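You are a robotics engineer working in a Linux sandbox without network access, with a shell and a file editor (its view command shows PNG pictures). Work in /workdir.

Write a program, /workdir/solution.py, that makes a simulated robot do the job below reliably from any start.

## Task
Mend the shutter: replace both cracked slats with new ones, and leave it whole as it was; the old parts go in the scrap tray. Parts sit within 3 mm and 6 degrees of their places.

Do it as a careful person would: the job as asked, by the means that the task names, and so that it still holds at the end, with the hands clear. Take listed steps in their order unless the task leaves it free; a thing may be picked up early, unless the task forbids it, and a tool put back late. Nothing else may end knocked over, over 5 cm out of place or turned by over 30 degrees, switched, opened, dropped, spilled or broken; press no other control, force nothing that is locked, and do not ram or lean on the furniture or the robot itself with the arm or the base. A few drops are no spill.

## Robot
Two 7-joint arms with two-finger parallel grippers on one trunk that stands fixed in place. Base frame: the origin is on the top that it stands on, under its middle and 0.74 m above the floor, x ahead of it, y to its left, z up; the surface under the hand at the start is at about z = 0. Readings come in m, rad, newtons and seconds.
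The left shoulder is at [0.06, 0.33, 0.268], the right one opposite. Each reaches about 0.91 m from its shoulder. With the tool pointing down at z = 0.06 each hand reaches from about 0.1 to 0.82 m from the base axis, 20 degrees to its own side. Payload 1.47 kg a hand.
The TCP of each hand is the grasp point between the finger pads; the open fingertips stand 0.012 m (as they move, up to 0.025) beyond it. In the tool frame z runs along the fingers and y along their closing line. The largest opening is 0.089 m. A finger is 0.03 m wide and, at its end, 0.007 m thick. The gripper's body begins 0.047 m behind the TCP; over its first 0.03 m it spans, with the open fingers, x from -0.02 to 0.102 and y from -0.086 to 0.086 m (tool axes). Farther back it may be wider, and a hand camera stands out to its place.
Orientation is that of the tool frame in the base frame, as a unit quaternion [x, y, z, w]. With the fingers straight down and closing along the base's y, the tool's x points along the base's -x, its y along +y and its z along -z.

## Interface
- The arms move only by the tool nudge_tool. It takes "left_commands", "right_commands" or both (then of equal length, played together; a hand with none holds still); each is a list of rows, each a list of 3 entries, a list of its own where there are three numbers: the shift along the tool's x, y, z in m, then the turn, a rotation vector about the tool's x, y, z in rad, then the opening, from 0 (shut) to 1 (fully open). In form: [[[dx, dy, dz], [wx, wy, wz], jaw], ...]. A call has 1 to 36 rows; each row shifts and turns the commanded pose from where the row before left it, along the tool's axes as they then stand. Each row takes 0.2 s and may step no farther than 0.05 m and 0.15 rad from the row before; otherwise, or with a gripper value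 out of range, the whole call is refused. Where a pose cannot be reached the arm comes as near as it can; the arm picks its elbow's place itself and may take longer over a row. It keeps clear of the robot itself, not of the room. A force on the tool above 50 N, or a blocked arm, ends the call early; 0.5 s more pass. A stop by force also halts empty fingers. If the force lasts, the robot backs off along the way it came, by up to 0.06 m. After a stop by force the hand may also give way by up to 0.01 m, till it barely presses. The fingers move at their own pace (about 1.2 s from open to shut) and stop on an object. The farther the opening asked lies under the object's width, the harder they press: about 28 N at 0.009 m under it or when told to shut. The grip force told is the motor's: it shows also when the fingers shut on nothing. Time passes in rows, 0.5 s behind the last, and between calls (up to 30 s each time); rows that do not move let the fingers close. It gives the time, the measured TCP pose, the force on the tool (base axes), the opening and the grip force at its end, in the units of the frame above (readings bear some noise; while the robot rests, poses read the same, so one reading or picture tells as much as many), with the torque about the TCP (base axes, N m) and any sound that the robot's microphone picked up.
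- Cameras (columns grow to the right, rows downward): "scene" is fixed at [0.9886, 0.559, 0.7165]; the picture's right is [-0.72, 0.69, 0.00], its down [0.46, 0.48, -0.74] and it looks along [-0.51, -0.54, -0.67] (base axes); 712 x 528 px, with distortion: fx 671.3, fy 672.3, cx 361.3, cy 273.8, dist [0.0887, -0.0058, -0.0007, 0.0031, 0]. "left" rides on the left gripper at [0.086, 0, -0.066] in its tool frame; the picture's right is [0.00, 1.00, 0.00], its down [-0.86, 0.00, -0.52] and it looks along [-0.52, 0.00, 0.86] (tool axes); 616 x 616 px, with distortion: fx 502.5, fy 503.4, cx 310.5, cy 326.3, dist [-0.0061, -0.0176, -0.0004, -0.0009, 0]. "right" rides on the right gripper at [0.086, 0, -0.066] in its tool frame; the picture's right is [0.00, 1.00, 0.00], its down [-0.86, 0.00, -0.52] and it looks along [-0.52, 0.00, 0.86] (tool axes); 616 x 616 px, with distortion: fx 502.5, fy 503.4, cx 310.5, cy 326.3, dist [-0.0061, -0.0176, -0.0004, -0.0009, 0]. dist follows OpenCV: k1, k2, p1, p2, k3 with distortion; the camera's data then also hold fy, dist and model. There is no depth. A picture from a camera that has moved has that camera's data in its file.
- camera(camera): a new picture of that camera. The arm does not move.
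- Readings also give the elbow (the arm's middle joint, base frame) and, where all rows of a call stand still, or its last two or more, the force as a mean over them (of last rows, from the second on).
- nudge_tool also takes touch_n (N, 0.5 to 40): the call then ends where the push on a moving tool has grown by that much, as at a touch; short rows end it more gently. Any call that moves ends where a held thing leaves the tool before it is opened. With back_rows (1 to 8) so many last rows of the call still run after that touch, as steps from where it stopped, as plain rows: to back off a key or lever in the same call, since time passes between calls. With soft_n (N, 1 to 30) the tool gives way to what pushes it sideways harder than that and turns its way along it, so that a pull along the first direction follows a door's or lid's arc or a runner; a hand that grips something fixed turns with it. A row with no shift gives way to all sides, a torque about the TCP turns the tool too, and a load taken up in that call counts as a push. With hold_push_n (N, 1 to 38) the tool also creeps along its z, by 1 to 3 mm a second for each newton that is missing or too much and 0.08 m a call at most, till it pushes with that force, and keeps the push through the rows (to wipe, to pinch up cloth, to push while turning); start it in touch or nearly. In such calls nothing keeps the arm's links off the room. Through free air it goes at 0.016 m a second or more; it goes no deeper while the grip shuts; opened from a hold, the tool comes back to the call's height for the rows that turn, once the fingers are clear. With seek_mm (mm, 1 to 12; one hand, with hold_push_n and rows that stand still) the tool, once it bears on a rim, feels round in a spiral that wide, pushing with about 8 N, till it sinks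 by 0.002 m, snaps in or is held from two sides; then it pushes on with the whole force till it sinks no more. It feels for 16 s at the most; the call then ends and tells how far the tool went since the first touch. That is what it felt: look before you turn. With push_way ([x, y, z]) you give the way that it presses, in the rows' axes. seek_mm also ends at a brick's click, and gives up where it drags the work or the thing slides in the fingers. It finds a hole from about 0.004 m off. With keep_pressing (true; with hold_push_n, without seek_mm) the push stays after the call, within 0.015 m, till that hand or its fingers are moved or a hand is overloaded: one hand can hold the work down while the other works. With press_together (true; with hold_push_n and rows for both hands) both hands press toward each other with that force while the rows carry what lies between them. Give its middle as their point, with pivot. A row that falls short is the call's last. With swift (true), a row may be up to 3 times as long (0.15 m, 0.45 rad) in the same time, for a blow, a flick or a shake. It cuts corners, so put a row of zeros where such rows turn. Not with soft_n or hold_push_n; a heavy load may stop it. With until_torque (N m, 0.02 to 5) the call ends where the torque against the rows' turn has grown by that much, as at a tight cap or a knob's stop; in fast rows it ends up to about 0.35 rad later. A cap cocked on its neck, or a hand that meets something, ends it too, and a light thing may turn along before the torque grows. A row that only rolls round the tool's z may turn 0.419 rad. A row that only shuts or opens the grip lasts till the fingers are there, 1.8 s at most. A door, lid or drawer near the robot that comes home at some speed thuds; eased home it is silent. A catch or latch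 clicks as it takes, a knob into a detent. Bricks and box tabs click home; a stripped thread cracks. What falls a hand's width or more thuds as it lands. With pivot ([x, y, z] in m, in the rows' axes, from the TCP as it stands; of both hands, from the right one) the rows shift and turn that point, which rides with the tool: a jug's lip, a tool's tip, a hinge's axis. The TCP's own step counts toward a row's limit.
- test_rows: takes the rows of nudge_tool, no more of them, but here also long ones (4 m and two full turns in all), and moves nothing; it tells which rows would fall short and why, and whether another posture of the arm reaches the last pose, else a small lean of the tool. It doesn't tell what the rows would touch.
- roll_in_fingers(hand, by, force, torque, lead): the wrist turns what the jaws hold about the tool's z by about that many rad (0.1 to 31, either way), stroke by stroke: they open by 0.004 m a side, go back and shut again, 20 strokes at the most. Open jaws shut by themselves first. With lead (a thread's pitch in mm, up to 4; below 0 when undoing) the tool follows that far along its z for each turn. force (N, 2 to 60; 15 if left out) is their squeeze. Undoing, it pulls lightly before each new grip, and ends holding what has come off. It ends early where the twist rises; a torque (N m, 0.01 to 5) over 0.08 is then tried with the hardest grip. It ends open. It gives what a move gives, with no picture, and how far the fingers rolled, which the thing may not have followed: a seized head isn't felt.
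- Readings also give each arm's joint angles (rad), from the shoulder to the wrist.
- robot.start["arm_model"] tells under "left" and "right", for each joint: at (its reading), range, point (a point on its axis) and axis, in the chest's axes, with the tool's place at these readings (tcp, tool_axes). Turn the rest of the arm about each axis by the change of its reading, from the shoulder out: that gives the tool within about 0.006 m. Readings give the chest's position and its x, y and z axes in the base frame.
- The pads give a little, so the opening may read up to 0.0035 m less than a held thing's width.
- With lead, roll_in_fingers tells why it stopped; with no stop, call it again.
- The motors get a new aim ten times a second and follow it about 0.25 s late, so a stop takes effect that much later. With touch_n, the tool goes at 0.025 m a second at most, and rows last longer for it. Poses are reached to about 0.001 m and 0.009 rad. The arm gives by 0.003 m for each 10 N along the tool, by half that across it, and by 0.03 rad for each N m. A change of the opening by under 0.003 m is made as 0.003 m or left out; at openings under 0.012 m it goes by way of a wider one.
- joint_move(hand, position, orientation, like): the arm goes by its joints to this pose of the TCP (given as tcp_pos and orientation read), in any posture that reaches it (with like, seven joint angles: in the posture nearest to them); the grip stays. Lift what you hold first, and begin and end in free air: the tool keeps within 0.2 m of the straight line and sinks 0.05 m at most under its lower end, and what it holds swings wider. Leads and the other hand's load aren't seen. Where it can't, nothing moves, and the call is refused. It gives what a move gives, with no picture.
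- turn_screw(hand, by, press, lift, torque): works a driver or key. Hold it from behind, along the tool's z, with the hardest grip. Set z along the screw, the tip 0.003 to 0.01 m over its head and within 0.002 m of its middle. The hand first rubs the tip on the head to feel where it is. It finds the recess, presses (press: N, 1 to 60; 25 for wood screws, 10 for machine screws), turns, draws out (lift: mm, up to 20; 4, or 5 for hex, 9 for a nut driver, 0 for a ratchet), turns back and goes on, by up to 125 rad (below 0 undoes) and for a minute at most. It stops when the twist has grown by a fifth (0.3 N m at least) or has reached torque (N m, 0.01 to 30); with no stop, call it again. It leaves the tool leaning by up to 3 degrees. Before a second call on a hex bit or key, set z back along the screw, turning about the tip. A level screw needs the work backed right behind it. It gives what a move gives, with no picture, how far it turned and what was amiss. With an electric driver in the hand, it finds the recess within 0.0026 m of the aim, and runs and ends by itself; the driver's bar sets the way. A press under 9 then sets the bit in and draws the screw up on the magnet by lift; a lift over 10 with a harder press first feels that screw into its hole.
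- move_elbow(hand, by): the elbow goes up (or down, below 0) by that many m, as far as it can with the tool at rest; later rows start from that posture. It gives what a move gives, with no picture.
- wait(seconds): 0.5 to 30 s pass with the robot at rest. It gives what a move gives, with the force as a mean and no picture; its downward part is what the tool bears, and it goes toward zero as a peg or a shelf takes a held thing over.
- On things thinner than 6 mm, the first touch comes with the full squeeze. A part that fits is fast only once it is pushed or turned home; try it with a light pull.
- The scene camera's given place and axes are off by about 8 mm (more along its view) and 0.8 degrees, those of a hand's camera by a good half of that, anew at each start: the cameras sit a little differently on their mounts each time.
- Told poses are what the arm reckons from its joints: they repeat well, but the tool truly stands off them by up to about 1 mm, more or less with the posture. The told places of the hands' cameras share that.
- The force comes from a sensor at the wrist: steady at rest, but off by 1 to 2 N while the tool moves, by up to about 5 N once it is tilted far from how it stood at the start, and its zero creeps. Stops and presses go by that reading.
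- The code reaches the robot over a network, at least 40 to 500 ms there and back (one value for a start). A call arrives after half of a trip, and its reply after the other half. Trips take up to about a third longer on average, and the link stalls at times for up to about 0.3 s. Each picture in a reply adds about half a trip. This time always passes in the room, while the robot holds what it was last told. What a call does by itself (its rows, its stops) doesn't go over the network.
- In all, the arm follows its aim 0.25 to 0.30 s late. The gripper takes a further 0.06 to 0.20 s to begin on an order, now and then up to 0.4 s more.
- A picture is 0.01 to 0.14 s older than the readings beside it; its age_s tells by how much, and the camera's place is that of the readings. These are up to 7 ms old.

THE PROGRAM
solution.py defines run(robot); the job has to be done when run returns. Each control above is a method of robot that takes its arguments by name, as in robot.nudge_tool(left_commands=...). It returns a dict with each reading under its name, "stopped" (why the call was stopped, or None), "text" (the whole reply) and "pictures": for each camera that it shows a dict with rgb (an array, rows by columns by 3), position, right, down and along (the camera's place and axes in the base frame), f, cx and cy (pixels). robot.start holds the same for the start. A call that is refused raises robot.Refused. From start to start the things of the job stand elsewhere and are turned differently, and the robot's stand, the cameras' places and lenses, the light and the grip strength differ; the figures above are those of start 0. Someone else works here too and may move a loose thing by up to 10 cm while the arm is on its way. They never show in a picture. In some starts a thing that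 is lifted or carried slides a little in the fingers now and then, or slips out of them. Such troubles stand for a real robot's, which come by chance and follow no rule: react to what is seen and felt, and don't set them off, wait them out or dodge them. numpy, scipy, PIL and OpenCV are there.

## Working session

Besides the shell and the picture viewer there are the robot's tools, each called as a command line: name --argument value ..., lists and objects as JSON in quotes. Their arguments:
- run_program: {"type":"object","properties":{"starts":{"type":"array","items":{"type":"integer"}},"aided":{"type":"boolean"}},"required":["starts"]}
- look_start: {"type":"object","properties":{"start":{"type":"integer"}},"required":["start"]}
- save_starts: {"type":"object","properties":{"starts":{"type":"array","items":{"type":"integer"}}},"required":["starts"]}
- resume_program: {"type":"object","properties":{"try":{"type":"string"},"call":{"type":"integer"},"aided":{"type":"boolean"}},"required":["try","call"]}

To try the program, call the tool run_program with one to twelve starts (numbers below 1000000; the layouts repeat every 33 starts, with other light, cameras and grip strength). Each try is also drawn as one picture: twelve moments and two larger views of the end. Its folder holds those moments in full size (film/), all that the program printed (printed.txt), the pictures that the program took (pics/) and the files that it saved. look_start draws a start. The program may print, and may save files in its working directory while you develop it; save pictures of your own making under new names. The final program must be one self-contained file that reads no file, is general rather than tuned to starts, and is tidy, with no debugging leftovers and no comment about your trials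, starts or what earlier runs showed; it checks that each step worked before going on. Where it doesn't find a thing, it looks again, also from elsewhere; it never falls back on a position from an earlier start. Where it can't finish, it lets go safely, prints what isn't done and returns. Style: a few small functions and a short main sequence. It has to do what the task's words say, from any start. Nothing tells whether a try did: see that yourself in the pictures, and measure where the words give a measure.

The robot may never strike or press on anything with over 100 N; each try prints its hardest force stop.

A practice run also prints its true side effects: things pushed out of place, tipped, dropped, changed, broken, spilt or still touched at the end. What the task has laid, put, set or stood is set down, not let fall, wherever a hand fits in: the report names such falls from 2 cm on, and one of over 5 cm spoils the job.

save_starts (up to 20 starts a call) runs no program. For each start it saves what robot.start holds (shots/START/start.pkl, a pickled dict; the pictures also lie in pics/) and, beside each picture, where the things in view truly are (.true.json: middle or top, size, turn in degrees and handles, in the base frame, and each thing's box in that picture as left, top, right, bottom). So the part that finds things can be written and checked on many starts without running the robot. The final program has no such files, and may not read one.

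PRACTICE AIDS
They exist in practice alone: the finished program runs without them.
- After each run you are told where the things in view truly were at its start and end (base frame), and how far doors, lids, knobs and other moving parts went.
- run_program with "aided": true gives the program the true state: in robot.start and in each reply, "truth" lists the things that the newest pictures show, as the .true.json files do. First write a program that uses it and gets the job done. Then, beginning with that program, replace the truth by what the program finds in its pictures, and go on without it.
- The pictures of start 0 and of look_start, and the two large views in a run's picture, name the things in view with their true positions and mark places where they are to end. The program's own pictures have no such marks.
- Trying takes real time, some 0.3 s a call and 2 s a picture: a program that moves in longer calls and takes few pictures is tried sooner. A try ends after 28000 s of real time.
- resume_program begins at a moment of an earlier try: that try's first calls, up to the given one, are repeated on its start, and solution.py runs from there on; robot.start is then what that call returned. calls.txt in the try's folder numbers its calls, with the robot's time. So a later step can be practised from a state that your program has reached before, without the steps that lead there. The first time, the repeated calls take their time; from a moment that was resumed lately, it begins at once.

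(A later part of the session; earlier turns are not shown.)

```bash
cd /workdir && ls && cmp final.py solution.py && wc -l solution.py && sed -n 1,400p solution.py
```

```text
__pycache__
build.py
clr.py
colors.py
dbg.py
devlib.py
devsolution.py
dropsolution.py
dv.py
ev
final.py
g0.txt
g30.txt
he.py
hv.py
job.py
kin.py
lg
m0.npy
old
pics
runs
sel.py
set1
sheet.py
shots
solution.py
start0
t1.py
t10.py
t11.py
t2.py
t3.py
t4.py
t5.py
t6.py
t7.py
t8.py
t9.py
truthlog.py
v
vis.py
1100 solution.py
"""Mends a louvred shutter: takes off its two cover strips, swaps the cracked slats and snaps the strips back on.

Every part is measured with the hand's camera before it is taken and before it is set in. A part that has
slipped or been moved is searched for, picked up from wherever it lies, and its step is begun again.
"""
import contextlib
import itertools

import cv2
import numpy as np
from numpy.linalg import inv, norm
from scipy.ndimage import gaussian_filter1d, map_coordinates
from scipy.optimize import least_squares
from scipy.spatial.transform import Rotation

RANDOM = np.random.default_rng(0)


# Geometry. A pose is a 4 x 4 matrix; a box is a pair of its middle's pose and its size.

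def twist(steps):
    """The pose for a shift and a rotation vector, or for an array of them."""
    steps = np.array(steps, float)
    pose = np.zeros(steps.shape[:-1] + (4, 4))
    pose[..., :3, :3] = Rotation.from_rotvec(steps[..., 3:].copy()).as_matrix()
    pose[..., :3, 3], pose[..., 3, 3] = steps[..., :3], 1
    return pose


def untwist(pose):
    return np.r_[pose[:3, 3], Rotation.from_matrix(pose[:3, :3]).as_rotvec()]


def place(x=0.0, y=0.0, z=0.0, yaw=0.0, roll=0.0, pitch=0.0):
    """The pose for a position in metres and for angles in degrees."""
    return twist(np.r_[x, y, z, Rotation.from_euler("ZXY", [yaw, roll, pitch], degrees=True).as_rotvec()])


def apply(pose, points):
    shift = pose[:3, 3] if pose.ndim == 2 else pose[:, None, :3, 3]
    return np.asarray(points, float) @ pose[..., :3, :3].swapaxes(-1, -2) + shift


def raised(pose, height):
    return place(z=height) @ pose


def levelled(pose):
    """The level pose on the table under this one."""
    return place(*pose[:2, 3], yaw=np.degrees(np.arctan2(pose[1, 0], pose[0, 0])))


def facing(pose, other):
    """A box's pose, turned over as needed to come nearest to the other pose."""
    return max((pose @ turn for turn in HALF_TURNS), key=lambda turned: np.trace(inv(other) @ turned))


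def apart(a, b):
    """The gap between two poses, measured at the ends of a rod along their x."""
    ends = [(0.1, 0, 0), (-0.1, 0, 0)]
    return norm(apply(a, ends) - apply(b, ends), axis=1).max()


def ramp(x, zero, one):
    return np.clip((x - zero) / (one - zero), 0, 1)


def lattice(*axes):
    return np.array(list(itertools.product(*axes)), float)


def clearance(points, boxes):
    """How far the nearest of the points stays outside the boxes; below zero inside."""
    rows, gaps = np.float32(points).reshape(-1, 3).T, np.inf
    for pose, size in boxes:
        way = np.float32(inv(pose))
        gaps = np.minimum(gaps, (np.abs(way[:3, :3] @ rows + way[:3, 3:]) - np.float32(size)[:, None] / 2).max(0))
    return gaps.reshape(np.shape(points)[:-1]).min(-1)


def polyline(corners, pitch):
    """Cuts the line through the corners into segments no longer than the pitch."""
    stops = [np.linspace(a, b, int(np.ceil(norm(np.subtract(b, a)) / pitch)) + 1)
             for a, b in zip(corners[:-1], corners[1:])]
    return np.concatenate([np.stack([s[:-1], s[1:]], 1) for s in stops])


def circle(x, y, z, radius, count=16):
    turn = np.linspace(0, -2 * np.pi, count + 1)
    return np.column_stack([x + radius * np.cos(turn), y + radius * np.sin(turn), np.full(count + 1, z)])


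def rounded_box(size, radius):
    ball = lattice((0, 1), (0, 1), (0, 1))[1:]
    corner = np.divide(size, 2) - radius + radius * ball / norm(ball, axis=1, keepdims=True)
    return np.concatenate([corner * signs for signs in CORNERS])


# Points of the cube from -1 to 1: its corners, its edges as lines, its long sides, their faces, and its edges.
CORNERS = lattice((-1, 1), (-1, 1), (-1, 1))
WIRES = np.array([np.linspace(a, b, 12) for a, b in itertools.combinations(CORNERS, 2) if (a != b).sum() == 1])
SURFACE = np.array([p for p in lattice(np.linspace(-1, 1, 12), *[(-1, -0.7, 0.7, 1)] * 2) if abs(p[1:]).max() == 1])
FACES = SURFACE[np.abs(np.trunc(SURFACE)).sum(1) == 1]
RIMS = np.array([p for p in lattice(np.linspace(-1, 1, 14), *[(-1, -0.4, 0.4, 1)] * 2) if (abs(p) == 1).sum() == 2])
HALF_TURNS = [np.diag([*signs, 1]) for signs in CORNERS if signs.prod() > 0]


# Vision.

class View:
    """One picture, with maps of its colours and of where the fingers leave it clear."""

    def __init__(self, picture, mount=np.eye(4)):
        self.lens, self.mount = picture, mount
        axes = np.column_stack([picture[name] for name in ("right", "down", "along")])
        self.told = twist(np.r_[picture["position"], Rotation.from_matrix(axes).as_rotvec()])
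        self.eye = self.told[:3, 3]
        rgb = picture["rgb"].astype(np.float32)
        r, g, b = cv2.split(cv2.GaussianBlur(rgb, (0, 0), 0.8) + 1)
        warm, ruddy = (r - b) / (r + b), (r - g) / (r + g)
        self.warm, self.ruddy, self.blue = warm, ruddy, rgb[..., 2] / 255
        self.white = ramp(warm, 0.29, 0.21) * ramp(b, 45, 70)
        self.wood = ramp(warm, 0.21, 0.29) * ramp(ruddy, 0.28, 0.22)
        self.red = ramp(ruddy, 0.22, 0.28) * ramp(warm, 0.75, 0.68)
        dark = np.uint8((r < 60) & (warm < 0.33))
        dark[:int(0.6 * len(dark))] = 0
        _, blobs = cv2.connectedComponents(cv2.morphologyEx(dark, cv2.MORPH_OPEN, np.ones((13, 13))))
        self.clear = 1 - cv2.dilate(np.float32(np.isin(blobs, blobs[-1]) & (blobs > 0)), np.ones((13, 13)))

    def project(self, points, nudge=np.eye(4)):
        local = apply(inv(self.told @ self.mount @ nudge), points)
        x, y = (np.clip(local[..., k] / np.maximum(local[..., 2], 1e-3), -1.2, 1.2) for k in (0, 1))
        k1, k2, p1, p2, k3 = self.lens.get("dist", np.zeros(5))
        rr = x * x + y * y
        scale = 1 + rr * (k1 + rr * (k2 + rr * k3))
        column = x * scale + 2 * p1 * x * y + p2 * (rr + 2 * x * x)
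        row = y * scale + p1 * (rr + 2 * y * y) + 2 * p2 * x * y
        return np.stack([column * self.lens["f"] + self.lens["cx"],
                         row * self.lens.get("fy", self.lens["f"]) + self.lens["cy"]], -1)

    def edges(self, segments, reach, tone):
        """For each segment, the nearby place in the picture where the tone rises across it."""
        a, b, middle = (self.project(p) for p in (segments[:, 0], segments[:, 1], segments.mean(1)))
        along = (b - a) / np.maximum(norm(b - a, axis=1, keepdims=True), 1e-6)
        normal = along[:, ::-1] * (1, -1)
        steps = np.arange(-reach - 2, reach + 2.1, 0.5)
        lines = middle[:, None] + steps[:, None] * normal[:, None]
        seen = sample(self.clear, lines).min(1) > 0.5
        profile = np.mean([sample(getattr(self, tone), lines + k * along[:, None]) for k in (-1, 0, 1)], 0)
        rise = gaussian_filter1d(profile, 1.5, order=1)
        best = (rise * np.exp(-0.5 * (steps / reach) ** 2))[:, 4:-4].argmax(1) + 4
        index = np.arange(len(best))
        best += rise[index[:, None], best[:, None] + (-1, 0, 1)].argmax(1) - 1
        before, peak, after = (rise[index, best + k] for k in (-1, 0, 1))
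        sharp = seen & (peak > 0.01) & (peak >= before) & (peak >= after)
        shift = steps[best] + 0.25 * (after - before) / np.maximum(2 * peak - before - after, 1e-8)
        return seen, sharp, normal, middle + shift[:, None] * normal

    def silhouette(self, pose, hull):
        """The segments of a convex body that make its outline in this view."""
        pixels = self.project(apply(pose, hull))
        order = cv2.convexHull(pixels.astype(np.float32), clockwise=True, returnPoints=False)[:, 0]
        pieces = [np.zeros((0, 2, 3))]
        for a, b in zip(order, np.roll(order, -1)):
            length = norm(pixels[a] - pixels[b])
            if length > 1.5:
                pieces.append(polyline(hull[[a, b]], norm(hull[a] - hull[b]) / min(length / 12, 50)))
        return np.concatenate(pieces)

    def covers(self, pose, size):
        """The mask of the pixels that look at a flat rectangle."""
        camera, (rows, columns) = inv(pose) @ self.told @ self.mount, np.indices(self.warm.shape)
        rays = np.dstack([columns - self.lens["cx"], rows - self.lens["cy"], 0 * rows + self.lens["f"]])
        rays = rays @ camera[:3, :3].T
        hits = camera[:2, 3] - rays[..., :2] * camera[2, 3] / np.minimum(rays[..., 2:], -1e-3)
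        return np.float32((np.abs(hits) < np.divide(size, 2)).all(-1))

    def draw(self, boxes):
        """The masks of the pixels that show the boxes, and of those on their edges."""
        covered, drawn = np.zeros((2, *self.warm.shape), np.float32)
        for pose, size in boxes:
            wires = self.project(apply(pose, WIRES * size / 2)).round().astype(np.int32)
            cv2.fillConvexPoly(covered, cv2.convexHull(wires.reshape(-1, 2)), 1)
            cv2.polylines(drawn, list(wires), False, 1, 5)
        return covered, drawn

    def pale(self, board, covered):
        """The map of white parts on the board, judged by the colours that wood and known parts have in this light."""
        inside = np.maximum(self.covers(*board), covered)
        wood = np.percentile(np.r_[self.warm[inside * self.wood > 0.9], 0.38], 40)
        white = np.median(np.r_[self.ruddy[(covered * self.white > 0.9) & (self.blue < 0.7)], 0.02])
        not_green = np.maximum(ramp(self.ruddy, white - 0.04, white - 0.025), covered)
        return inside * not_green * ramp(self.warm, wood - 0.05, wood - 0.11)

    def news(self, board, known, cracked):
        """Maps of what the known white boxes do not explain: white areas, edges by direction, holes and cracks."""
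        covered, drawn = self.draw(known)
        pale, tone = self.pale(board, covered), cv2.GaussianBlur(np.log(self.blue + 0.1), (0, 0), 1)
        down, right = np.gradient(tone - 0.8 * cv2.GaussianBlur(tone, (0, 0), 3))
        slope, turn = np.hypot(down, right), 2 * np.arctan2(down, right)
        edge = ramp(slope, 0.003, 0.015) * (slope / (cv2.dilate(slope, np.ones((9, 9))) + 1e-6)) ** 2
        area = pale * (2 - np.maximum(covered, drawn) - 2 * edge * ramp(slope, 0.007, 0.025)) - 1
        edge *= cv2.dilate(pale, np.ones((5, 5))) * (1 - drawn)
        spot = np.min([cv2.morphologyEx(tone, cv2.MORPH_BLACKHAT, np.uint8(line))
                       for line in (np.ones((1, 27)), np.ones((27, 1)), np.eye(21), np.eye(21)[::-1])], 0)
        stain = cv2.erode(covered, np.ones((7, 7))) * (1 - self.draw(cracked)[0]) * (1 - pale)
        return self.clear * np.float32([area, edge * np.cos(turn), edge * np.sin(turn), ramp(spot, 0.3, 0.7), stain])


def sample(image, pixels):
    return map_coordinates(image, [pixels[..., 1], pixels[..., 0]], order=1)


def refine(views, outline, pose, slack, reaches=(24, 12, 6, 3), mount_slack=(0,) * 6, tone="blue"):
    """Moves an outline onto the edges in the views; gives its pose and how many of its pieces fit and show."""
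    start, mount = pose, views[0].mount
    x = np.zeros(12)

    def misfit(x):
        moved, nudge = start @ twist(x[:6] * slack), twist(x[6:] * mount_slack)
        return np.concatenate([((v.project(apply(moved, p), nudge) - f) * n).sum(1) for v, p, n, f in hits])

    def cost(x, soft):
        gaps = misfit(x)
        return np.r_[np.sign(gaps) * soft * np.sqrt(np.log1p((gaps / soft) ** 2)), x]

    for reach in reaches:
        hits, wanted = [], 0
        for view in views:
            segments = outline(view, pose)
            seen, sharp, normal, found = view.edges(apply(pose, segments), reach, tone)
            hits.append((view, segments.mean(1)[sharp], normal[sharp], found[sharp]))
            wanted += seen.sum()
            view.mount = mount
        x = least_squares(cost, x, max_nfev=12, args=(reach / 4,)).x
        pose, fitting = start @ twist(x[:6] * slack), (np.abs(misfit(x)) < 1.5).sum()
        for view in views:
            view.mount = mount @ twist(x[6:] * mount_slack)
    return pose, fitting, wanted


def fit(views, outline, guesses, slack, **options):
    """Refines each guessed pose; gives the best one and the share of the outline that fits there."""
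    pose, fitting, wanted = max((refine(views, outline, guess, slack, **options) for guess in guesses),
                                key=lambda result: result[1])
    return pose, fitting / max(wanted, 20)


def match(views, layers, centre, span, yaws, cell):
    """Slides and turns a flat pattern of colours over the table; gives its best pose and score."""
    size = max(np.hypot(abs(x) + dx / 2, abs(y) + dy / 2) for _, _, fields in layers for x, y, dx, dy, _ in fields)
    half, rim = int(span / cell), int(size / cell) + 1
    gx, gy = np.meshgrid(*[np.arange(-half - rim, half + rim + 1) * cell] * 2)
    kx, ky = np.meshgrid(*[np.arange(-rim, rim + 1) * cell] * 2)
    maps = []
    for colour, z, _ in layers:
        pixels = [view.project(apply(centre, np.dstack([gx, gy, np.full_like(gx, z)]))) for view in views]
        seen = sum(sample(v.clear, p) for v, p in zip(views, pixels))
        total = sum(sample(v.clear * (2 * getattr(v, colour) - 1), p) for v, p in zip(views, pixels))
        maps.append(np.float32(total / np.maximum(seen, 1)))
    results = []
    for yaw in yaws:
        u, v, _ = apply(place(yaw=-yaw), np.dstack([kx, ky, 0 * kx])).transpose(2, 0, 1)
        score = 0
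        for image, (_, _, fields) in zip(maps, layers):
            kernel = sum(weight * ramp(abs(u - x), (dx + cell) / 2, (dx - cell) / 2) * cell / dx
                         * ramp(abs(v - y), (dy + cell) / 2, (dy - cell) / 2) * cell / dy
                         for x, y, dx, dy, weight in fields)
            score = score + cv2.matchTemplate(image, np.float32(kernel), cv2.TM_CCORR)
        _, top, _, (column, row) = cv2.minMaxLoc(score)
        results.append((centre @ place((column - half) * cell, (row - half) * cell, yaw=yaw), top))
    return max(results, key=lambda result: result[1])


def edge_evidence(view, cosine, sine, part, poses):
    """How well the edges in a view follow the visible edges of the part at each of the poses."""
    core, outward = part.size / 2 - part.radius, np.trunc(RIMS)
    rays = (apply(inv(poses), [view.eye]) - RIMS * core) * outward
    bulge = (np.abs(rays).sum(-1, keepdims=True) - np.abs(rays)) * outward
    points = RIMS * core + part.radius * bulge / norm(bulge, axis=-1, keepdims=True)
    here, ahead = (view.project(apply(poses, points + step * (outward == 0))) for step in (0, 0.001))
    turn, shown = 2 * np.arctan2(*(ahead - here).T[::-1]).T, ramp(rays.max(-1), 0, 0.03)
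    return -(shown * (sample(cosine, here) * np.cos(turn) + sample(sine, here) * np.sin(turn))).mean(1)


def evidence(view, maps, part, poses):
    """How well the part at each of the poses explains what is new in a view."""
    def under(image, points):
        return sample(image, view.project(apply(poses, points)))

    area, cosine, sine, spot, stain = maps
    eyes = apply(inv(poses), [view.eye])
    eyes /= norm(eyes, axis=-1, keepdims=True)
    shown = np.maximum(eyes * np.trunc(FACES), 0) @ (0, part.size[2], part.size[1]) / max(part.size[1:])
    score = 4 * (shown * under(area, FACES * (part.size - part.radius) / 2)).mean(1)
    for x, side in lattice(part.holes, (1, -1)):
        score += 0.4 * (ramp(side * eyes[..., 2], 0.1, 0.4) * under(spot, [(x, 0, side * part.size[2] / 2)]))[:, 0]
    if part.cracked:
        crack = lattice(np.linspace(-0.05, 0.05, 9), [0], (-0.002, 0.002)) + np.sign(eyes) * part.size * (0, 0.5, 0)
        score += np.abs(eyes[:, 0, 1]) * under(stain, crack).mean(1)
    return score + 3 * edge_evidence(view, cosine, sine, part, poses)


def unrest(part, poses, solid):
    """A penalty for poses that cut into the solid boxes or lack support on one side."""
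    points = apply(poses, SURFACE * part.size / 2)
    gaps = clearance(points[..., None, :], solid)
    across = ((points - poses[:, None, :3, 3]) * np.cross((0, 0, 1), poses[:, None, :3, 0])).sum(-1)
    hover = [np.where(side > 0, gaps, 1).min(1) for side in (across, -across, SURFACE[:, 0], -SURFACE[:, 0])]
    return 100 * np.maximum(-gaps.min(1), 0) + 30 * np.max(hover, 0).clip(0)


def attitudes(count):
    """Random poses round the origin, most of them near to lying on a face."""
    shifts, spread = RANDOM.normal(0, (0.04, 0.05, 0), (count, 3)), RANDOM.normal(0, 1, (count, 3))
    lying = spread * np.abs(spread) * (20, 3, 10) + (0, 0, 90) * RANDOM.integers(2, size=(count, 1))
    angles = np.where(RANDOM.random((count, 1)) < 0.6, lying, spread * (8, 10, 50))
    return twist(np.c_[shifts, Rotation.from_euler("ZYX", angles, degrees=True).as_rotvec()])


def hunt(views, news, solid, part, centre):
    """Finds a loose white part that rests in any attitude round a level pose; gives its pose and score."""
    def rate(poses):
        shown = np.mean([evidence(view, images, part, poses) for view, images in zip(views, maps)], 0)
        flat = ramp(np.abs(poses[:, 2, part.size.argmin()]), 0.97, 0.995)
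        return shown + 0.2 * flat * shown.clip(0, 0.4) - unrest(part, poses, solid) / blur

    poses = centre @ attitudes(20000)
    poses[:, 2, 3] = np.abs(poses[:, 2, :3]) @ part.size / 2 + RANDOM.choice((0.012, 0.03, 0.048), len(poses))
    for blur, count in ((8, 600), (4, 200), (2, 50), (1, 10)):
        gains = (1, blur ** 0.7, blur ** 0.7, max(blur / 4, 1) ** 2, 1)
        maps = [[cv2.GaussianBlur(image, (0, 0), blur) * gain for image, gain in zip(images, gains)] for images in news]
        poses = poses[np.argsort(-rate(poses))[:count]]
        for _ in range(12):
            spread = RANDOM.lognormal(-0.5, 1, (count, 1800 // count, 6)) * (0.002, 0.0005, 0.0005, 0.04, 0.004, 0.006)
            spread[:, 0] = 0
            moved = poses[:, None] @ twist(RANDOM.normal(0, blur * spread).reshape(-1, 6)).reshape(count, -1, 4, 4)
            scores = rate(moved.reshape(-1, 4, 4)).reshape(count, -1)
            poses = moved[range(count), scores.argmax(1)]
    return poses[scores.max(1).argmax()], scores.max()


# The work. The shutter's frame has x along the slats, y along the strips and z = 0 on the table.
# A part's frame has x along it and y the way that the fingers close on it.

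BOARD_Z, FRAME_Z, CARRY_Z = 0.010, 0.046, 0.064
PEG_X, PEG_Y, HOLE = 0.089, 0.11, 0.0037
GROOVES = np.linspace(-0.1, 0.1, 6)
SLAT_SEATS = [place(0, y, 0.030, roll=-35) for y in GROOVES]
STRIP_SEATS = {side: place(side * PEG_X, 0, 0.0525, yaw=90) for side in (1, -1)}
STRIP_SPOTS = {1: place(0.155, 0, 0.0165, yaw=90), -1: place(0.008, 0.21, 0.0165)}
TRAY_SPOTS = [place(-0.008, y, 0.0175, roll=-90) for y in (-0.015, 0.027)]
RACK_SPOTS = [place(0.01, y, 0.032) for y in (0.33, 0.27)]
OVERVIEWS = ((0, -0.07, 0.26, -90), (0.03, 0, 0.26), (0.03, 0.12, 0.2, 0, -35), (0, 0.07, 0.26, 90))

SEARCH_AREA = (place(0.05, 0, BOARD_Z), (0.376, 0.84))

# Boxes: the frame plain and with its grooves; the table, board, pegs, corner blocks and rack; the tray.
FRAME = ([(place(side * 0.096, 0, 0.028), (0.038, 0.34, 0.036)) for side in (1, -1)]
         + [(place(0, side * 0.147, 0.028), (0.154, 0.046, 0.036)) for side in (1, -1)])
GROOVED = (FRAME[2:] + [(place(side * 0.1, 0, 0.028), (0.03, 0.34, 0.036)) for side in (1, -1)]
           + [(place(x, y + 0.029, 0.043), (0.008, 0.026, 0.006)) for x, y in lattice((0.081, -0.081), GROOVES)])
FIXTURES = ([(place(z=-0.05), (2, 2, 0.1)), (place(0.02, 0, -0.04), (0.32, 0.84, 0.1)),
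             (place(-0.31, 0, 0.01), (0.28, 0.9, 0.02))]
            + [(place(x, y, 0.05), (0.006, 0.006, 0.01)) for x, y in lattice((PEG_X, -PEG_X), (PEG_Y, -PEG_Y))]
            + [(place(x, y, 0.014), (0.03, 0.03, 0.008)) for x, y in lattice((0.112, -0.112), (0.167, -0.167))]
            + [(place(x, 0.3, 0.019), (0.014, 0.11, 0.018)) for x in (-0.055, 0.075)])
TRAY = ([(place(z=0.004), (0.22, 0.12, 0.02))]
        + [(place(side * 0.1085, 0, 0.0225), (0.004, 0.12, 0.025)) for side in (1, -1)]
        + [(place(0, side * 0.0585, 0.0225), (0.22, 0.004, 0.025)) for side in (1, -1)])


class Part:
    """A loose white part. Its state is 'seated', 'lying', 'found' (just now), 'held', 'lost' or 'scrapped'."""

    holes, cracked = (), False

    def __init__(self, seat=None):
        self.seat, self.state = seat, "lying" if seat is None else "seated"
        self.pose, self.arm, self.held, self.tries, self.misses = None, None, None, 0, 0

    def outline(self, view, pose):
        holes = [polyline(circle(x, 0, self.size[2] / 2, HOLE, 24), 1) for x in self.holes]
        return np.concatenate([view.silhouette(pose, rounded_box(self.size, self.radius)), *holes])

    def upright(self):
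        """Whether the fingers hold the part the way that it has to be set in."""
        return abs(self.held[1, 1]) > 0.7

    def lowest(self, pose):
        return apply(pose, CORNERS * self.size / 2)[:, 2].min()


class Slat(Part):
    size, radius, grasp = np.array([0.168, 0.007, 0.036]), 0.0028, place(0.02, 0, 0.022, roll=180)


class Strip(Part):
    size, radius, grasp = np.array([0.27, 0.024, 0.013]), 0.0007, place(0.04, 0, 0.0205, roll=180)
    holes, snapped = (PEG_Y, -PEG_Y), True
```

run_program --starts '[100,110]'

```text
start 100: the program ran to its end; ended at 294 s after 183 calls; force stops 0; side effects: none; picture: runs/023_start100/film.png
truly, at the start (base frame, m): shutter slat middle [0.485, -0.09, 0.03], turned 90.0 degrees; shutter slat middle [0.485, -0.05, 0.03], turned 90.0 degrees; shutter slat middle [0.495, 0.28, 0.032], turned -174.0 degrees; shutter slat middle [0.495, 0.34, 0.032], turned -174.0 degrees; shutter slat middle [0.485, 0.07, 0.03], turned 90.0 degrees; shutter slat middle [0.485, 0.11, 0.03], turned 90.0 degrees; cover strip middle [0.574, 0.01, 0.053], turned 90.0 degrees; cover strip middle [0.396, 0.01, 0.053], turned 90.0 degrees; cracked slat middle [0.485, -0.01, 0.03], turned 90.0 degrees; cracked slat middle [0.485, 0.03, 0.03], turned 90.0 degrees; scrap tray top [0.495, -0.3, 0.014], turned 90.0 degrees; scrap tray middle [0.495, -0.3, 0.023], turned 90.0 degrees; shutter frame middle [0.483, 0.01, 0.033], turned 90.0 degrees; shutter work board middle [0.505, 0.01, 0.014], turned 90.0 degrees; shutter leaflet middle [0.184, -0.006, 0.133], turned 90.0 degrees
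truly, at the end (base frame, m): shutter slat middle [0.486, -0.09, 0.029], turned 90.0 degrees; shutter slat middle [0.486, -0.05, 0.029], turned 90.0 degrees; shutter slat middle [0.487, 0.03, 0.029], turned 90.0 degrees; shutter slat middle [0.487, -0.01, 0.029], turned 90.0 degrees; shutter slat middle [0.486, 0.07, 0.029], turned 90.0 degrees; shutter slat middle [0.486, 0.11, 0.029], turned 90.0 degrees; cover strip middle [0.575, 0.011, 0.053], turned 90.0 degrees; cover strip middle [0.397, 0.011, 0.053], turned 90.0 degrees; cracked slat middle [0.477, -0.32, 0.018], turned 89.0 degrees; cracked slat middle [0.487, -0.277, 0.018], turned 89.0 degrees; scrap tray top [0.496, -0.301, 0.014], turned 90.0 degrees; shutter frame middle [0.484, 0.011, 0.033], turned 90.0 degrees; shutter work board middle [0.505, 0.01, 0.014], turned 90.0 degrees; scrap tray middle [0.496, -0.301, 0.023], turned 90.0 degrees; shutter leaflet middle [0.184, -0.006, 0.133], turned 90.0 degrees
Done: both cracked slats are replaced and lie in the scrap tray, and the cover strips are back on.

start 110: the program ran to its end; ended at 365 s after 237 calls; force stops 0; side effects: none; picture: runs/023_start110/film.png
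truly, at the start (base frame, m): shutter slat middle [0.385, -0.088, 0.03], turned 45.0 degrees; shutter slat middle [0.414, -0.06, 0.03], turned 45.0 degrees; shutter slat middle [0.654, 0.166, 0.032], turned 141.0 degrees; shutter slat middle [0.697, 0.209, 0.032], turned 141.0 degrees; shutter slat middle [0.499, 0.025, 0.03], turned 45.0 degrees; shutter slat middle [0.527, 0.053, 0.03], turned 45.0 degrees; cover strip middle [0.519, -0.081, 0.053], turned 45.0 degrees; cover strip middle [0.393, 0.045, 0.053], turned 45.0 degrees; cracked slat middle [0.442, -0.032, 0.03], turned 45.0 degrees; cracked slat middle [0.47, -0.003, 0.03], turned 45.0 degrees; scrap tray top [0.244, -0.244, 0.014], turned 45.0 degrees; shutter frame middle [0.454, -0.016, 0.033], turned 45.0 degrees; scrap tray middle [0.244, -0.244, 0.023], turned 45.0 degrees; shutter work board middle [0.47, -0.032, 0.014], turned 45.0 degrees
truly, at the end (base frame, m): shutter slat middle [0.386, -0.09, 0.029], turned 45.0 degrees; shutter slat middle [0.414, -0.061, 0.029], turned 45.0 degrees; shutter slat middle [0.471, -0.006, 0.029], turned 45.0 degrees; shutter slat middle [0.443, -0.034, 0.029], turned 45.0 degrees; shutter slat middle [0.499, 0.023, 0.029], turned 45.0 degrees; shutter slat middle [0.527, 0.052, 0.029], turned 45.0 degrees; cover strip middle [0.519, -0.082, 0.053], turned 45.0 degrees; cover strip middle [0.393, 0.044, 0.053], turned 45.0 degrees; cracked slat middle [0.215, -0.247, 0.018], turned 44.0 degrees; cracked slat middle [0.252, -0.221, 0.018], turned 45.0 degrees; scrap tray top [0.244, -0.245, 0.014], turned 45.0 degrees; shutter frame middle [0.455, -0.017, 0.033], turned 45.0 degrees; shutter work board middle [0.471, -0.032, 0.014], turned 45.0 degrees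; scrap tray middle [0.244, -0.245, 0.023], turned 45.0 degrees
Trouble in fit_strip: the strip does not go on its pegs.
Done: both cracked slats are replaced and lie in the scrap tray, and the cover strips are back on.
```

```bash
cd /workdir && sed -n 400,760p solution.py
```

```text
    holes, snapped = (PEG_Y, -PEG_Y), True


def stile_edges(view, pose, side):
    """The pegs and groove mouths of a bare side of the frame."""
    pieces = []
    for y in (PEG_Y, -PEG_Y):
        peg = [circle(side * PEG_X, y, z, r) for z, r in ((FRAME_Z, 0.003), (0.054, 0.003), (0.055, 0.002))]
        pieces.append(view.silhouette(pose, np.vstack(peg))[:, ::-1])
    notch = [(0.077, -0.0049), (0.0852, -0.0049), (0.0852, 0.0049), (0.077, 0.0049)]
    for y in GROOVES + 0.0112:
        pieces.append(polyline([(side * a, y + b, FRAME_Z) for a, b in notch[::-side]], 0.003))
        pieces.append(polyline([(side * 0.077, y - b, FRAME_Z) for b in (0.008, 0.032)[::side]], 0.006))
    return pieces


def cover_edges(side):
    """The holes and the inner edge of a strip in its seat."""
    top = FRAME_Z + Strip.size[2]
    return ([polyline(circle(side * PEG_X, y, top, HOLE), 1) for y in Strip.holes]
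            + [polyline([(side * 0.077, y, top) for y in (0.12, -0.12)[::side]], 0.01)])


def shutter_outline(covered, bare):
    """The shutter's outline, with a strip on the covered sides and none on the bare ones."""
    def outline(view, pose):
        eye = apply(inv(pose), view.eye)
        rim = np.array([(0.115 * x, 0.17 * y, FRAME_Z) for x, y in ((1, -1), (1, 1), (-1, 1), (-1, -1), (1, -1))])
        pieces = [polyline([a, b], 0.01) for a, b in zip(rim[:-1], rim[1:]) if np.cross(b - a, eye - a)[2] > 0]
        pieces += [piece for side in covered for piece in cover_edges(side)]
        return np.concatenate(pieces + [piece for side in bare for piece in stile_edges(view, pose, side)])
    return outline


def tray_outline(view, pose):
    corners = lattice((0.102, -0.102), (0.052, -0.052), (BOARD_Z, 0.035))
    return view.silhouette(pose, np.vstack([circle(*corner, 0.008) for corner in corners]))


def marred(view, seat):
    """Whether the upper face of the slat in a seat is not all white."""
    face = lattice(np.linspace(-0.06, 0.06, 60), [-Slat.size[1] / 2], np.linspace(-0.006, 0.012, 12))
    return sample(view.white, view.project(apply(seat, face))).mean() < 0.75


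def ring(length, width, band, weight):
    """Four weighted rectangles round an opening."""
    return ([(0, side * (width + band) / 2, length, band, weight * 0.35) for side in (1, -1)]
            + [(side * (length + band) / 2, 0, band, width, weight * 0.15) for side in (1, -1)])


# Looks from above: layers of a colour, a height and weighted rectangles.
FRAME_LOOK = [("white", FRAME_Z, ring(0.17, 0.27, 0.03, 0.4) + ring(0.23, 0.34, 0.02, -0.4))]
TRAY_LOOK = [("red", 0.03, [(0, 0, 0.22, 0.12, 0.5)] + ring(0.226, 0.126, 0.015, -0.5))]
BOARD_LOOK = [("white", FRAME_Z, ring(0.17, 0.27, 0.03, 0.4)),
              ("red", 0.02, [(0.01, -0.31, 0.18, 0.08, 0.15)]),
              ("wood", BOARD_Z, [(0, 0.21, 0.26, 0.04, 0.1), (0, -0.21, 0.26, 0.04, 0.1),
                                 (0.155, 0, 0.03, 0.8, 0.15), (0, 0.385, 0.28, 0.04, 0.1)])]


# The arms. The left one does the work; the right one holds the frame down and helps to regrasp.

OPEN = 0.089
SHOULDERS = {"left": (0.06, 0.33, 0.268), "right": (0.06, -0.33, 0.268)}
UPPER_ARM, FOREARM = 0.297, 0.351
PARK = place(0.38, -0.50, 0.33, yaw=135, roll=180)
POSTURES = {"left": [0.75, -0.1, -0.4, 2.0, 0.0, 1.2, 0.2], "right": [0.6, -0.6, -0.6, 2.0, -0.4, 1.5, -2.3]}


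class Trouble(Exception):
    """A step did not work out."""


def check(condition, why):
    if not condition:
        raise Trouble(why)


def tips(opening):
    """How far the fingertips stand beyond the TCP."""
    return 0.0245 - 0.0125 * (opening / OPEN) ** 2


def hand_points(shut, wide):
    """Points in the tool's frame that the gripper passes while it closes from one opening to another."""
    layers = [(tips(shut), 0.007)] + [(z, 0.0138) for z in np.arange(tips(shut) - 0.006, -0.015, -0.005)]
    profile = [(y, z) for z, thick in layers for y in np.arange(wide / 2 + thick, shut / 2 + 0.001, -0.002)]
    profile += [(wide / 2 + 0.02, -0.025), (wide / 2 + 0.045, -0.047)]
    fingers = [(x, side * y, z) for x, side in lattice(np.linspace(-0.015, 0.015, 5), (1, -1)) for y, z in profile]
    return np.vstack([fingers, lattice((0.05, 0.1), (-0.03, 0.03), (-0.047,))])


class Arm:
    """One arm with its gripper and camera."""

    def __init__(self, robot, hand):
        self.robot, self.hand, self.shoulder, self.mount = robot, hand, SHOULDERS[hand], np.eye(4)
        self.width, self.holding, self.heard = OPEN, False, ""
        self.read(robot.start)

    def read(self, reply):
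        turn = Rotation.from_quat(reply[self.hand + "_orientation"]).as_rotvec()
        self.pose = twist(np.r_[reply[self.hand + "_tcp_pos"], turn])
        self.opening, self.elbow = reply[self.hand + "_opening"], reply[self.hand + "_elbow"]
        self.stopped = reply["stopped"]
        self.heard += str(reply.get("heard", ""))

    def slope(self, tool):
        """How steeply the upper arm can rise with the tool at a pose, in degrees. A low one sweeps the table."""
        toward = apply(inv(tool), self.shoulder)[:2]
        wrist = apply(tool, np.r_[0.076 * toward / norm(toward), -0.247]) - self.shoulder
        bend = (UPPER_ARM ** 2 + wrist @ wrist - FOREARM ** 2) / (2 * UPPER_ARM * norm(wrist))
        return np.degrees(np.arcsin(wrist[2] / norm(wrist)) + np.arccos(bend)) if abs(bend) < 1 else 0

    def strain(self, tool):
        return max(32 - self.slope(tool), 0)

    def raise_elbow(self):
        droop = self.shoulder[2] + UPPER_ARM * np.sin(np.radians(self.slope(self.pose))) - self.elbow[2]
        if droop > 0.012:
            with contextlib.suppress(self.robot.Refused):
                self.read(self.robot.move_elbow(hand=self.hand, by=float(droop)))

    def send(self, steps, **options):
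        """Plays steps of the tool, and notices when a held part has gone."""
        rows = [[step[:3], step[3:], self.width / OPEN] for step in np.array(steps, float).tolist()]
        for first in range(0, len(rows), 36):
            self.read(self.robot.nudge_tool(**{self.hand + "_commands": rows[first:first + 36]}, **options))
            if self.holding and self.opening < 0.003:
                self.holding = False
                raise Trouble("the part slipped out of the fingers")
            if self.stopped:
                break

    def move(self, goal, step=0.035, **options):
        way = untwist(inv(self.pose) @ goal)
        count = int(max(norm(way[:3]) / step, norm(way[3:]) / 0.14)) + 1
        stops = twist(np.linspace(np.zeros(6), way, count + 1))
        self.send([untwist(inv(a) @ b) for a, b in zip(stops[:-1], stops[1:])], **options)

    def go(self, goal, step=0.035, within=0.003):
        """Moves through free air, and corrects until the tool is close to the goal."""
        if self.slope(goal) < 50:
            self.raise_elbow()
        for _ in range(4):
            self.move(goal, step)
            check(not self.stopped or "left the tool" in self.stopped, f"the {self.hand} hand was stopped")
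            if apart(self.pose, goal) < within:
                return
        check(apart(self.pose, goal) < 0.01, f"the {self.hand} hand does not reach its place")

    def back(self, distance, step=0.02, **options):
        self.move(self.pose @ place(z=-distance), step, **options)

    def rise(self, height):
        self.move(raised(self.pose, max(height - self.pose[2, 3], 0)))

    def unwind(self, goal):
        """Goes to a pose by the joints, into a posture that leaves the wrist room to turn."""
        turn = Rotation.from_matrix(goal[:3, :3]).as_quat().tolist()
        try:
            self.read(self.robot.joint_move(hand=self.hand, position=goal[:3, 3].tolist(), orientation=turn,
                                            like=POSTURES[self.hand]))
        except self.robot.Refused:
            self.go(goal)

    def jaws(self, width):
        self.width, self.holding = min(width, OPEN), False
        self.send([np.zeros(6)])

    def grip(self, size):
        self.jaws(0)
        self.holding = size - 0.0035 < self.opening < 1.07 * size + 0.001
        check(self.holding, "the fingers missed the part")

    def let_go(self):
        """Sets down whatever the fingers hold, frees them and rises."""
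        loaded, self.holding = self.holding, False
        if loaded:
            self.move(raised(self.pose, 0.02 - self.pose[2, 3]), 0.005, touch_n=3)
        self.jaws(max(self.opening + 0.012, self.width))
        self.back(0.03)
        self.rise(0.15)

    def look(self):
        return View(self.robot.camera(camera=self.hand)["pictures"][self.hand], self.mount)

    def look_at(self, target):
        """Views of a level pose from three sides that are in reach, a little different each time."""
        leans = np.array([(-28, -8), (0, -24), (28, -8), (14, -8), (-14, -28), (-42, -28), (42, -28), (-52, -8)])
        tools = [target @ place(0, 0, 0.03, *angles) @ place(0.06, 0, 0.17, roll=180)
                 for angles in np.insert(leans, 0, 0, 1) + RANDOM.uniform(-6, 6, (len(leans), 3))]
        views = []
        self.jaws(OPEN)
        for tool in [tool for tool in tools if self.slope(tool) > 35][:3]:
            self.unwind(tool)
            views.append(self.look())
        return views

    def grasps(self, part, heading):
        """Ways to take a part, each with its cost, the part's pose turned to suit, the tool's pose and the openings."""
        for half_turn, quarter, lean in itertools.product(HALF_TURNS, (0, 1), (0, 8, -8, 16, -16, 24, -24)):
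            pose, across, deep = part.pose @ half_turn, part.size[1 + quarter], part.size[2 - quarter]
            axes = pose @ place(roll=90 * quarter + lean)
            if pose[:3, 0] @ heading < 0 or axes[2, 2] < 0.65:
                continue
            dip = min(0.35 * deep, 0.0205 - deep / 2) + (across > 3 * deep) * across / 2 * abs(lean) / 57
            for shift, shy, gap in lattice((0, -0.01, -0.03, 0.015, 0.03), (0, 0.15, 0.3), (0.016, 0.01, 0.006)):
                tool = axes @ place(part.grasp[0, 3] + shift, 0, tips(across) - dip + shy * deep, roll=180)
                cost = 4 * quarter + abs(lean) / 8 + 40 * abs(shift) + shy * (3 if deep > 0.01 else 30) - 100 * gap
                yield cost + 0.4 * self.strain(tool), pose, tool, across, across + gap + deep * abs(lean) / 57

    def plan(self, part, boxes, heading):
        """The best grasp that leaves the fingers room, if there is one."""
        best, lowest = None, 12
        for cost, pose, tool, across, width in sorted(self.grasps(part, heading), key=lambda grasp: grasp[0]):
            if cost < lowest:
                room = clearance(apply(raised(tool, 0.002), hand_points(across, width)), boxes)
                cost += 1000 * max(0.0015 - room, 0)
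                if room > -0.0005 and cost < lowest:
                    best, lowest = (pose, tool, width), cost
        return best

    def way_out(self, part, tool, boxes):
        """The level shift, in the axes of a tool above it, that brings a part to where the fingers have room."""
        body, width = apply(part.pose, SURFACE * part.size / 2), max(part.size[1:])
        moving = np.vstack([body[body[:, 2] >= part.pose[2, 3]], apply(tool, hand_points(0, 0.004))]) + (0, 0, 0.002)
        around = apply(tool @ place(part.grasp[0, 3]), hand_points(width, width + 0.016))

        def share_inside(points):
            return np.mean(clearance(points[..., None, :], boxes) < 0)

        def cost(shift):
            way = tool[:3, :3] @ shift
            blocked = share_inside(moving + way * np.linspace(0.25, 1, 4)[:, None, None])
            effort = 0.6 * norm(shift) + 0.005 * self.strain(place(*way) @ tool)
            return share_inside(around + way) + 20 * blocked + effort + RANDOM.normal(0, 0.002)

        shifts = lattice(np.linspace(-0.06, 0.06, 5), np.linspace(-0.04, 0.04, 21), [0])
        return min((shift for shift in shifts if norm(shift) > 0.005), key=cost)

    def drag(self, part, boxes, heading):
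        """Draws a part that the fingers cannot get round into the open, with the shut fingertips."""
        level = levelled(part.pose)
        level = level if level[:3, 0] @ heading > 0 else level @ place(yaw=180)
        tool = level @ place(z=max(part.lowest(part.pose) + 0.004, part.pose[2, 3]) + tips(0), roll=180)
        shift, self.width = self.way_out(part, tool, boxes), 0
        self.go(raised(tool, 0.08))
        self.go(raised(tool, 0.03))
        self.move(raised(tool, -0.01), 0.004, touch_n=3)
        self.move(self.pose @ place(*shift), 0.002, hold_push_n=4)
        self.rise(0.15)

    def pick(self, part, boxes, heading):
        """Grips a part that lies loose; one that leaves no room or keeps being missed is shifted first."""
        part.misses += 1
        grasp = self.plan(part, boxes, heading) if part.misses % 4 else None
        if grasp is None:
            self.drag(part, boxes, heading)
            raise Trouble("the fingers have no room round the part")
        part.pose, tool, self.width = grasp
        self.go(tool @ place(z=-0.08))
        self.go(tool @ place(z=-0.025), within=0.0015)
        on_its_side = abs(tool[:3, 1] @ part.pose[:3, 1]) < 0.7
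        self.move(tool @ place(z=0.0025 * on_its_side), 0.004, touch_n=4)
        check(apart(self.pose, tool) < 0.006, "the fingers met something")
        if self.stopped:
            self.back(0.001)
        self.close_on(part, 1 + on_its_side)
        part.misses = 0

    def close_on(self, part, axis=1):
        """Grips the part across one of its axes, which the fingers turn and centre between them."""
        part.state = "lost"
        self.grip(part.size[axis])
        x, _, z = apply(inv(self.pose), part.pose[:3, 3])
        part.held, part.arm, part.state = place(roll=90 * (axis - 1)) @ place(-x, 0, z, roll=180), self, "held"

    def lift(self, part):
        low = part.lowest(self.pose @ inv(part.held))
        self.back(max(CARRY_Z - low, 0.002) / -self.pose[2, 2], 0.005, touch_n=6)
        if self.stopped:
            part.pose, part.state = self.pose @ inv(part.held), "lost"
            raise Trouble("the part is caught")

    def put_down(self, part, pose):
        """Lowers the held part until it rests at about that pose, and lets it go."""
        self.go(raised(pose @ part.held, 0.035))
        self.move(raised(pose @ part.held, -0.008), 0.004, touch_n=3)
        self.jaws(self.opening + (0.011 if part.upright() else 0.005))
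        part.pose, part.state = pose, "lying"
        self.back(0.035)
        self.rise(0.15)


class Job:
    """What is known of the shutter and its parts, and the steps that mend it."""

    def __init__(self, robot):
        self.robot, self.arm, self.helper = robot, Arm(robot, "left"), Arm(robot, "right")
        self.strips = {side: Strip(seat) for side, seat in STRIP_SEATS.items()}
        self.slats, self.spares = [Slat(seat) for seat in SLAT_SEATS], [Slat(), Slat()]
        self.parts = [*self.strips.values(), *self.slats, *self.spares]
        self.shutter = self.tray = None

    # Seeing.

    def over(self, x, y, z, yaw=0, roll=0):
        """The pose of a tool that points down at a place in the shutter's frame."""
        return self.shutter @ place(x, y, z, roll=roll) @ place(yaw=yaw, roll=180)

    def heading(self):
        """The side to which the tools' x points, so that the wrists have room to turn."""
        return self.shutter[:3, :2].sum(1)

    def whites(self, without, frame=FRAME):
        """The frame and the parts as boxes, but for one part."""
        return ([(self.shutter @ pose, size) for pose, size in frame]
                + [(part.pose, part.size) for part in self.parts if part is not without])

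    def obstacles(self, without, frame=FRAME):
        return ([(self.shutter @ pose, size) for pose, size in FIXTURES]
                + [(self.tray @ pose, size) for pose, size in TRAY] + self.whites(without, frame))

    def set_shutter(self, pose):
        self.shutter = pose
        for part in self.parts:
            if part.state == "seated":
                part.pose = pose @ part.seat

    def survey(self):
        """Finds the shutter, calibrates the hand's camera on it and gives the cracked slats."""
        self.helper.unwind(PARK)
        views = [View(picture) for picture in self.robot.start["pictures"].values()]
        for _ in range(3):
            self.shutter, score = match(views, BOARD_LOOK, place(0.45), 0.4, range(-180, 180, 3), 0.008)
            self.arm.unwind(self.over(0.03, 0.07, 0.3))
            views = []
            for spot in OVERVIEWS:
                self.arm.go(self.over(*spot))
                views.append(self.arm.look())
            pose, _ = match(views, FRAME_LOOK, self.shutter, 0.04, range(-4, 5), 0.002)
            pose, quality = fit(views, shutter_outline((1, -1), ()), [pose], (0.01, 0.01, 0.001, 0.001, 0.001, 0.03),
                                reaches=(20, 10, 5, 3, 3), mount_slack=(0.005,) * 3 + (0.01,) * 3)
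            cracked = [slat for slat in self.slats if marred(views[0], pose @ slat.seat)]
            if quality > 0.7 and len(cracked) == 2:
                break
            views.append(View(self.robot.camera(camera="scene")["pictures"]["scene"]))
        else:
            raise Trouble("no shutter with two cracked slats is to be seen")
        self.arm.mount, self.tray = views[0].mount, pose @ place(0.01, -0.31)
        self.set_shutter(pose)
        for slat, spot in zip(self.spares, RACK_SPOTS):
            slat.pose = pose @ spot
        for slat in cracked:
            slat.cracked, slat.grasp = True, place(-0.055) @ Slat.grasp
        return cracked

    def inspect(self):
        """Looks the mended shutter over from well above it."""
        self.arm.jaws(OPEN)
```

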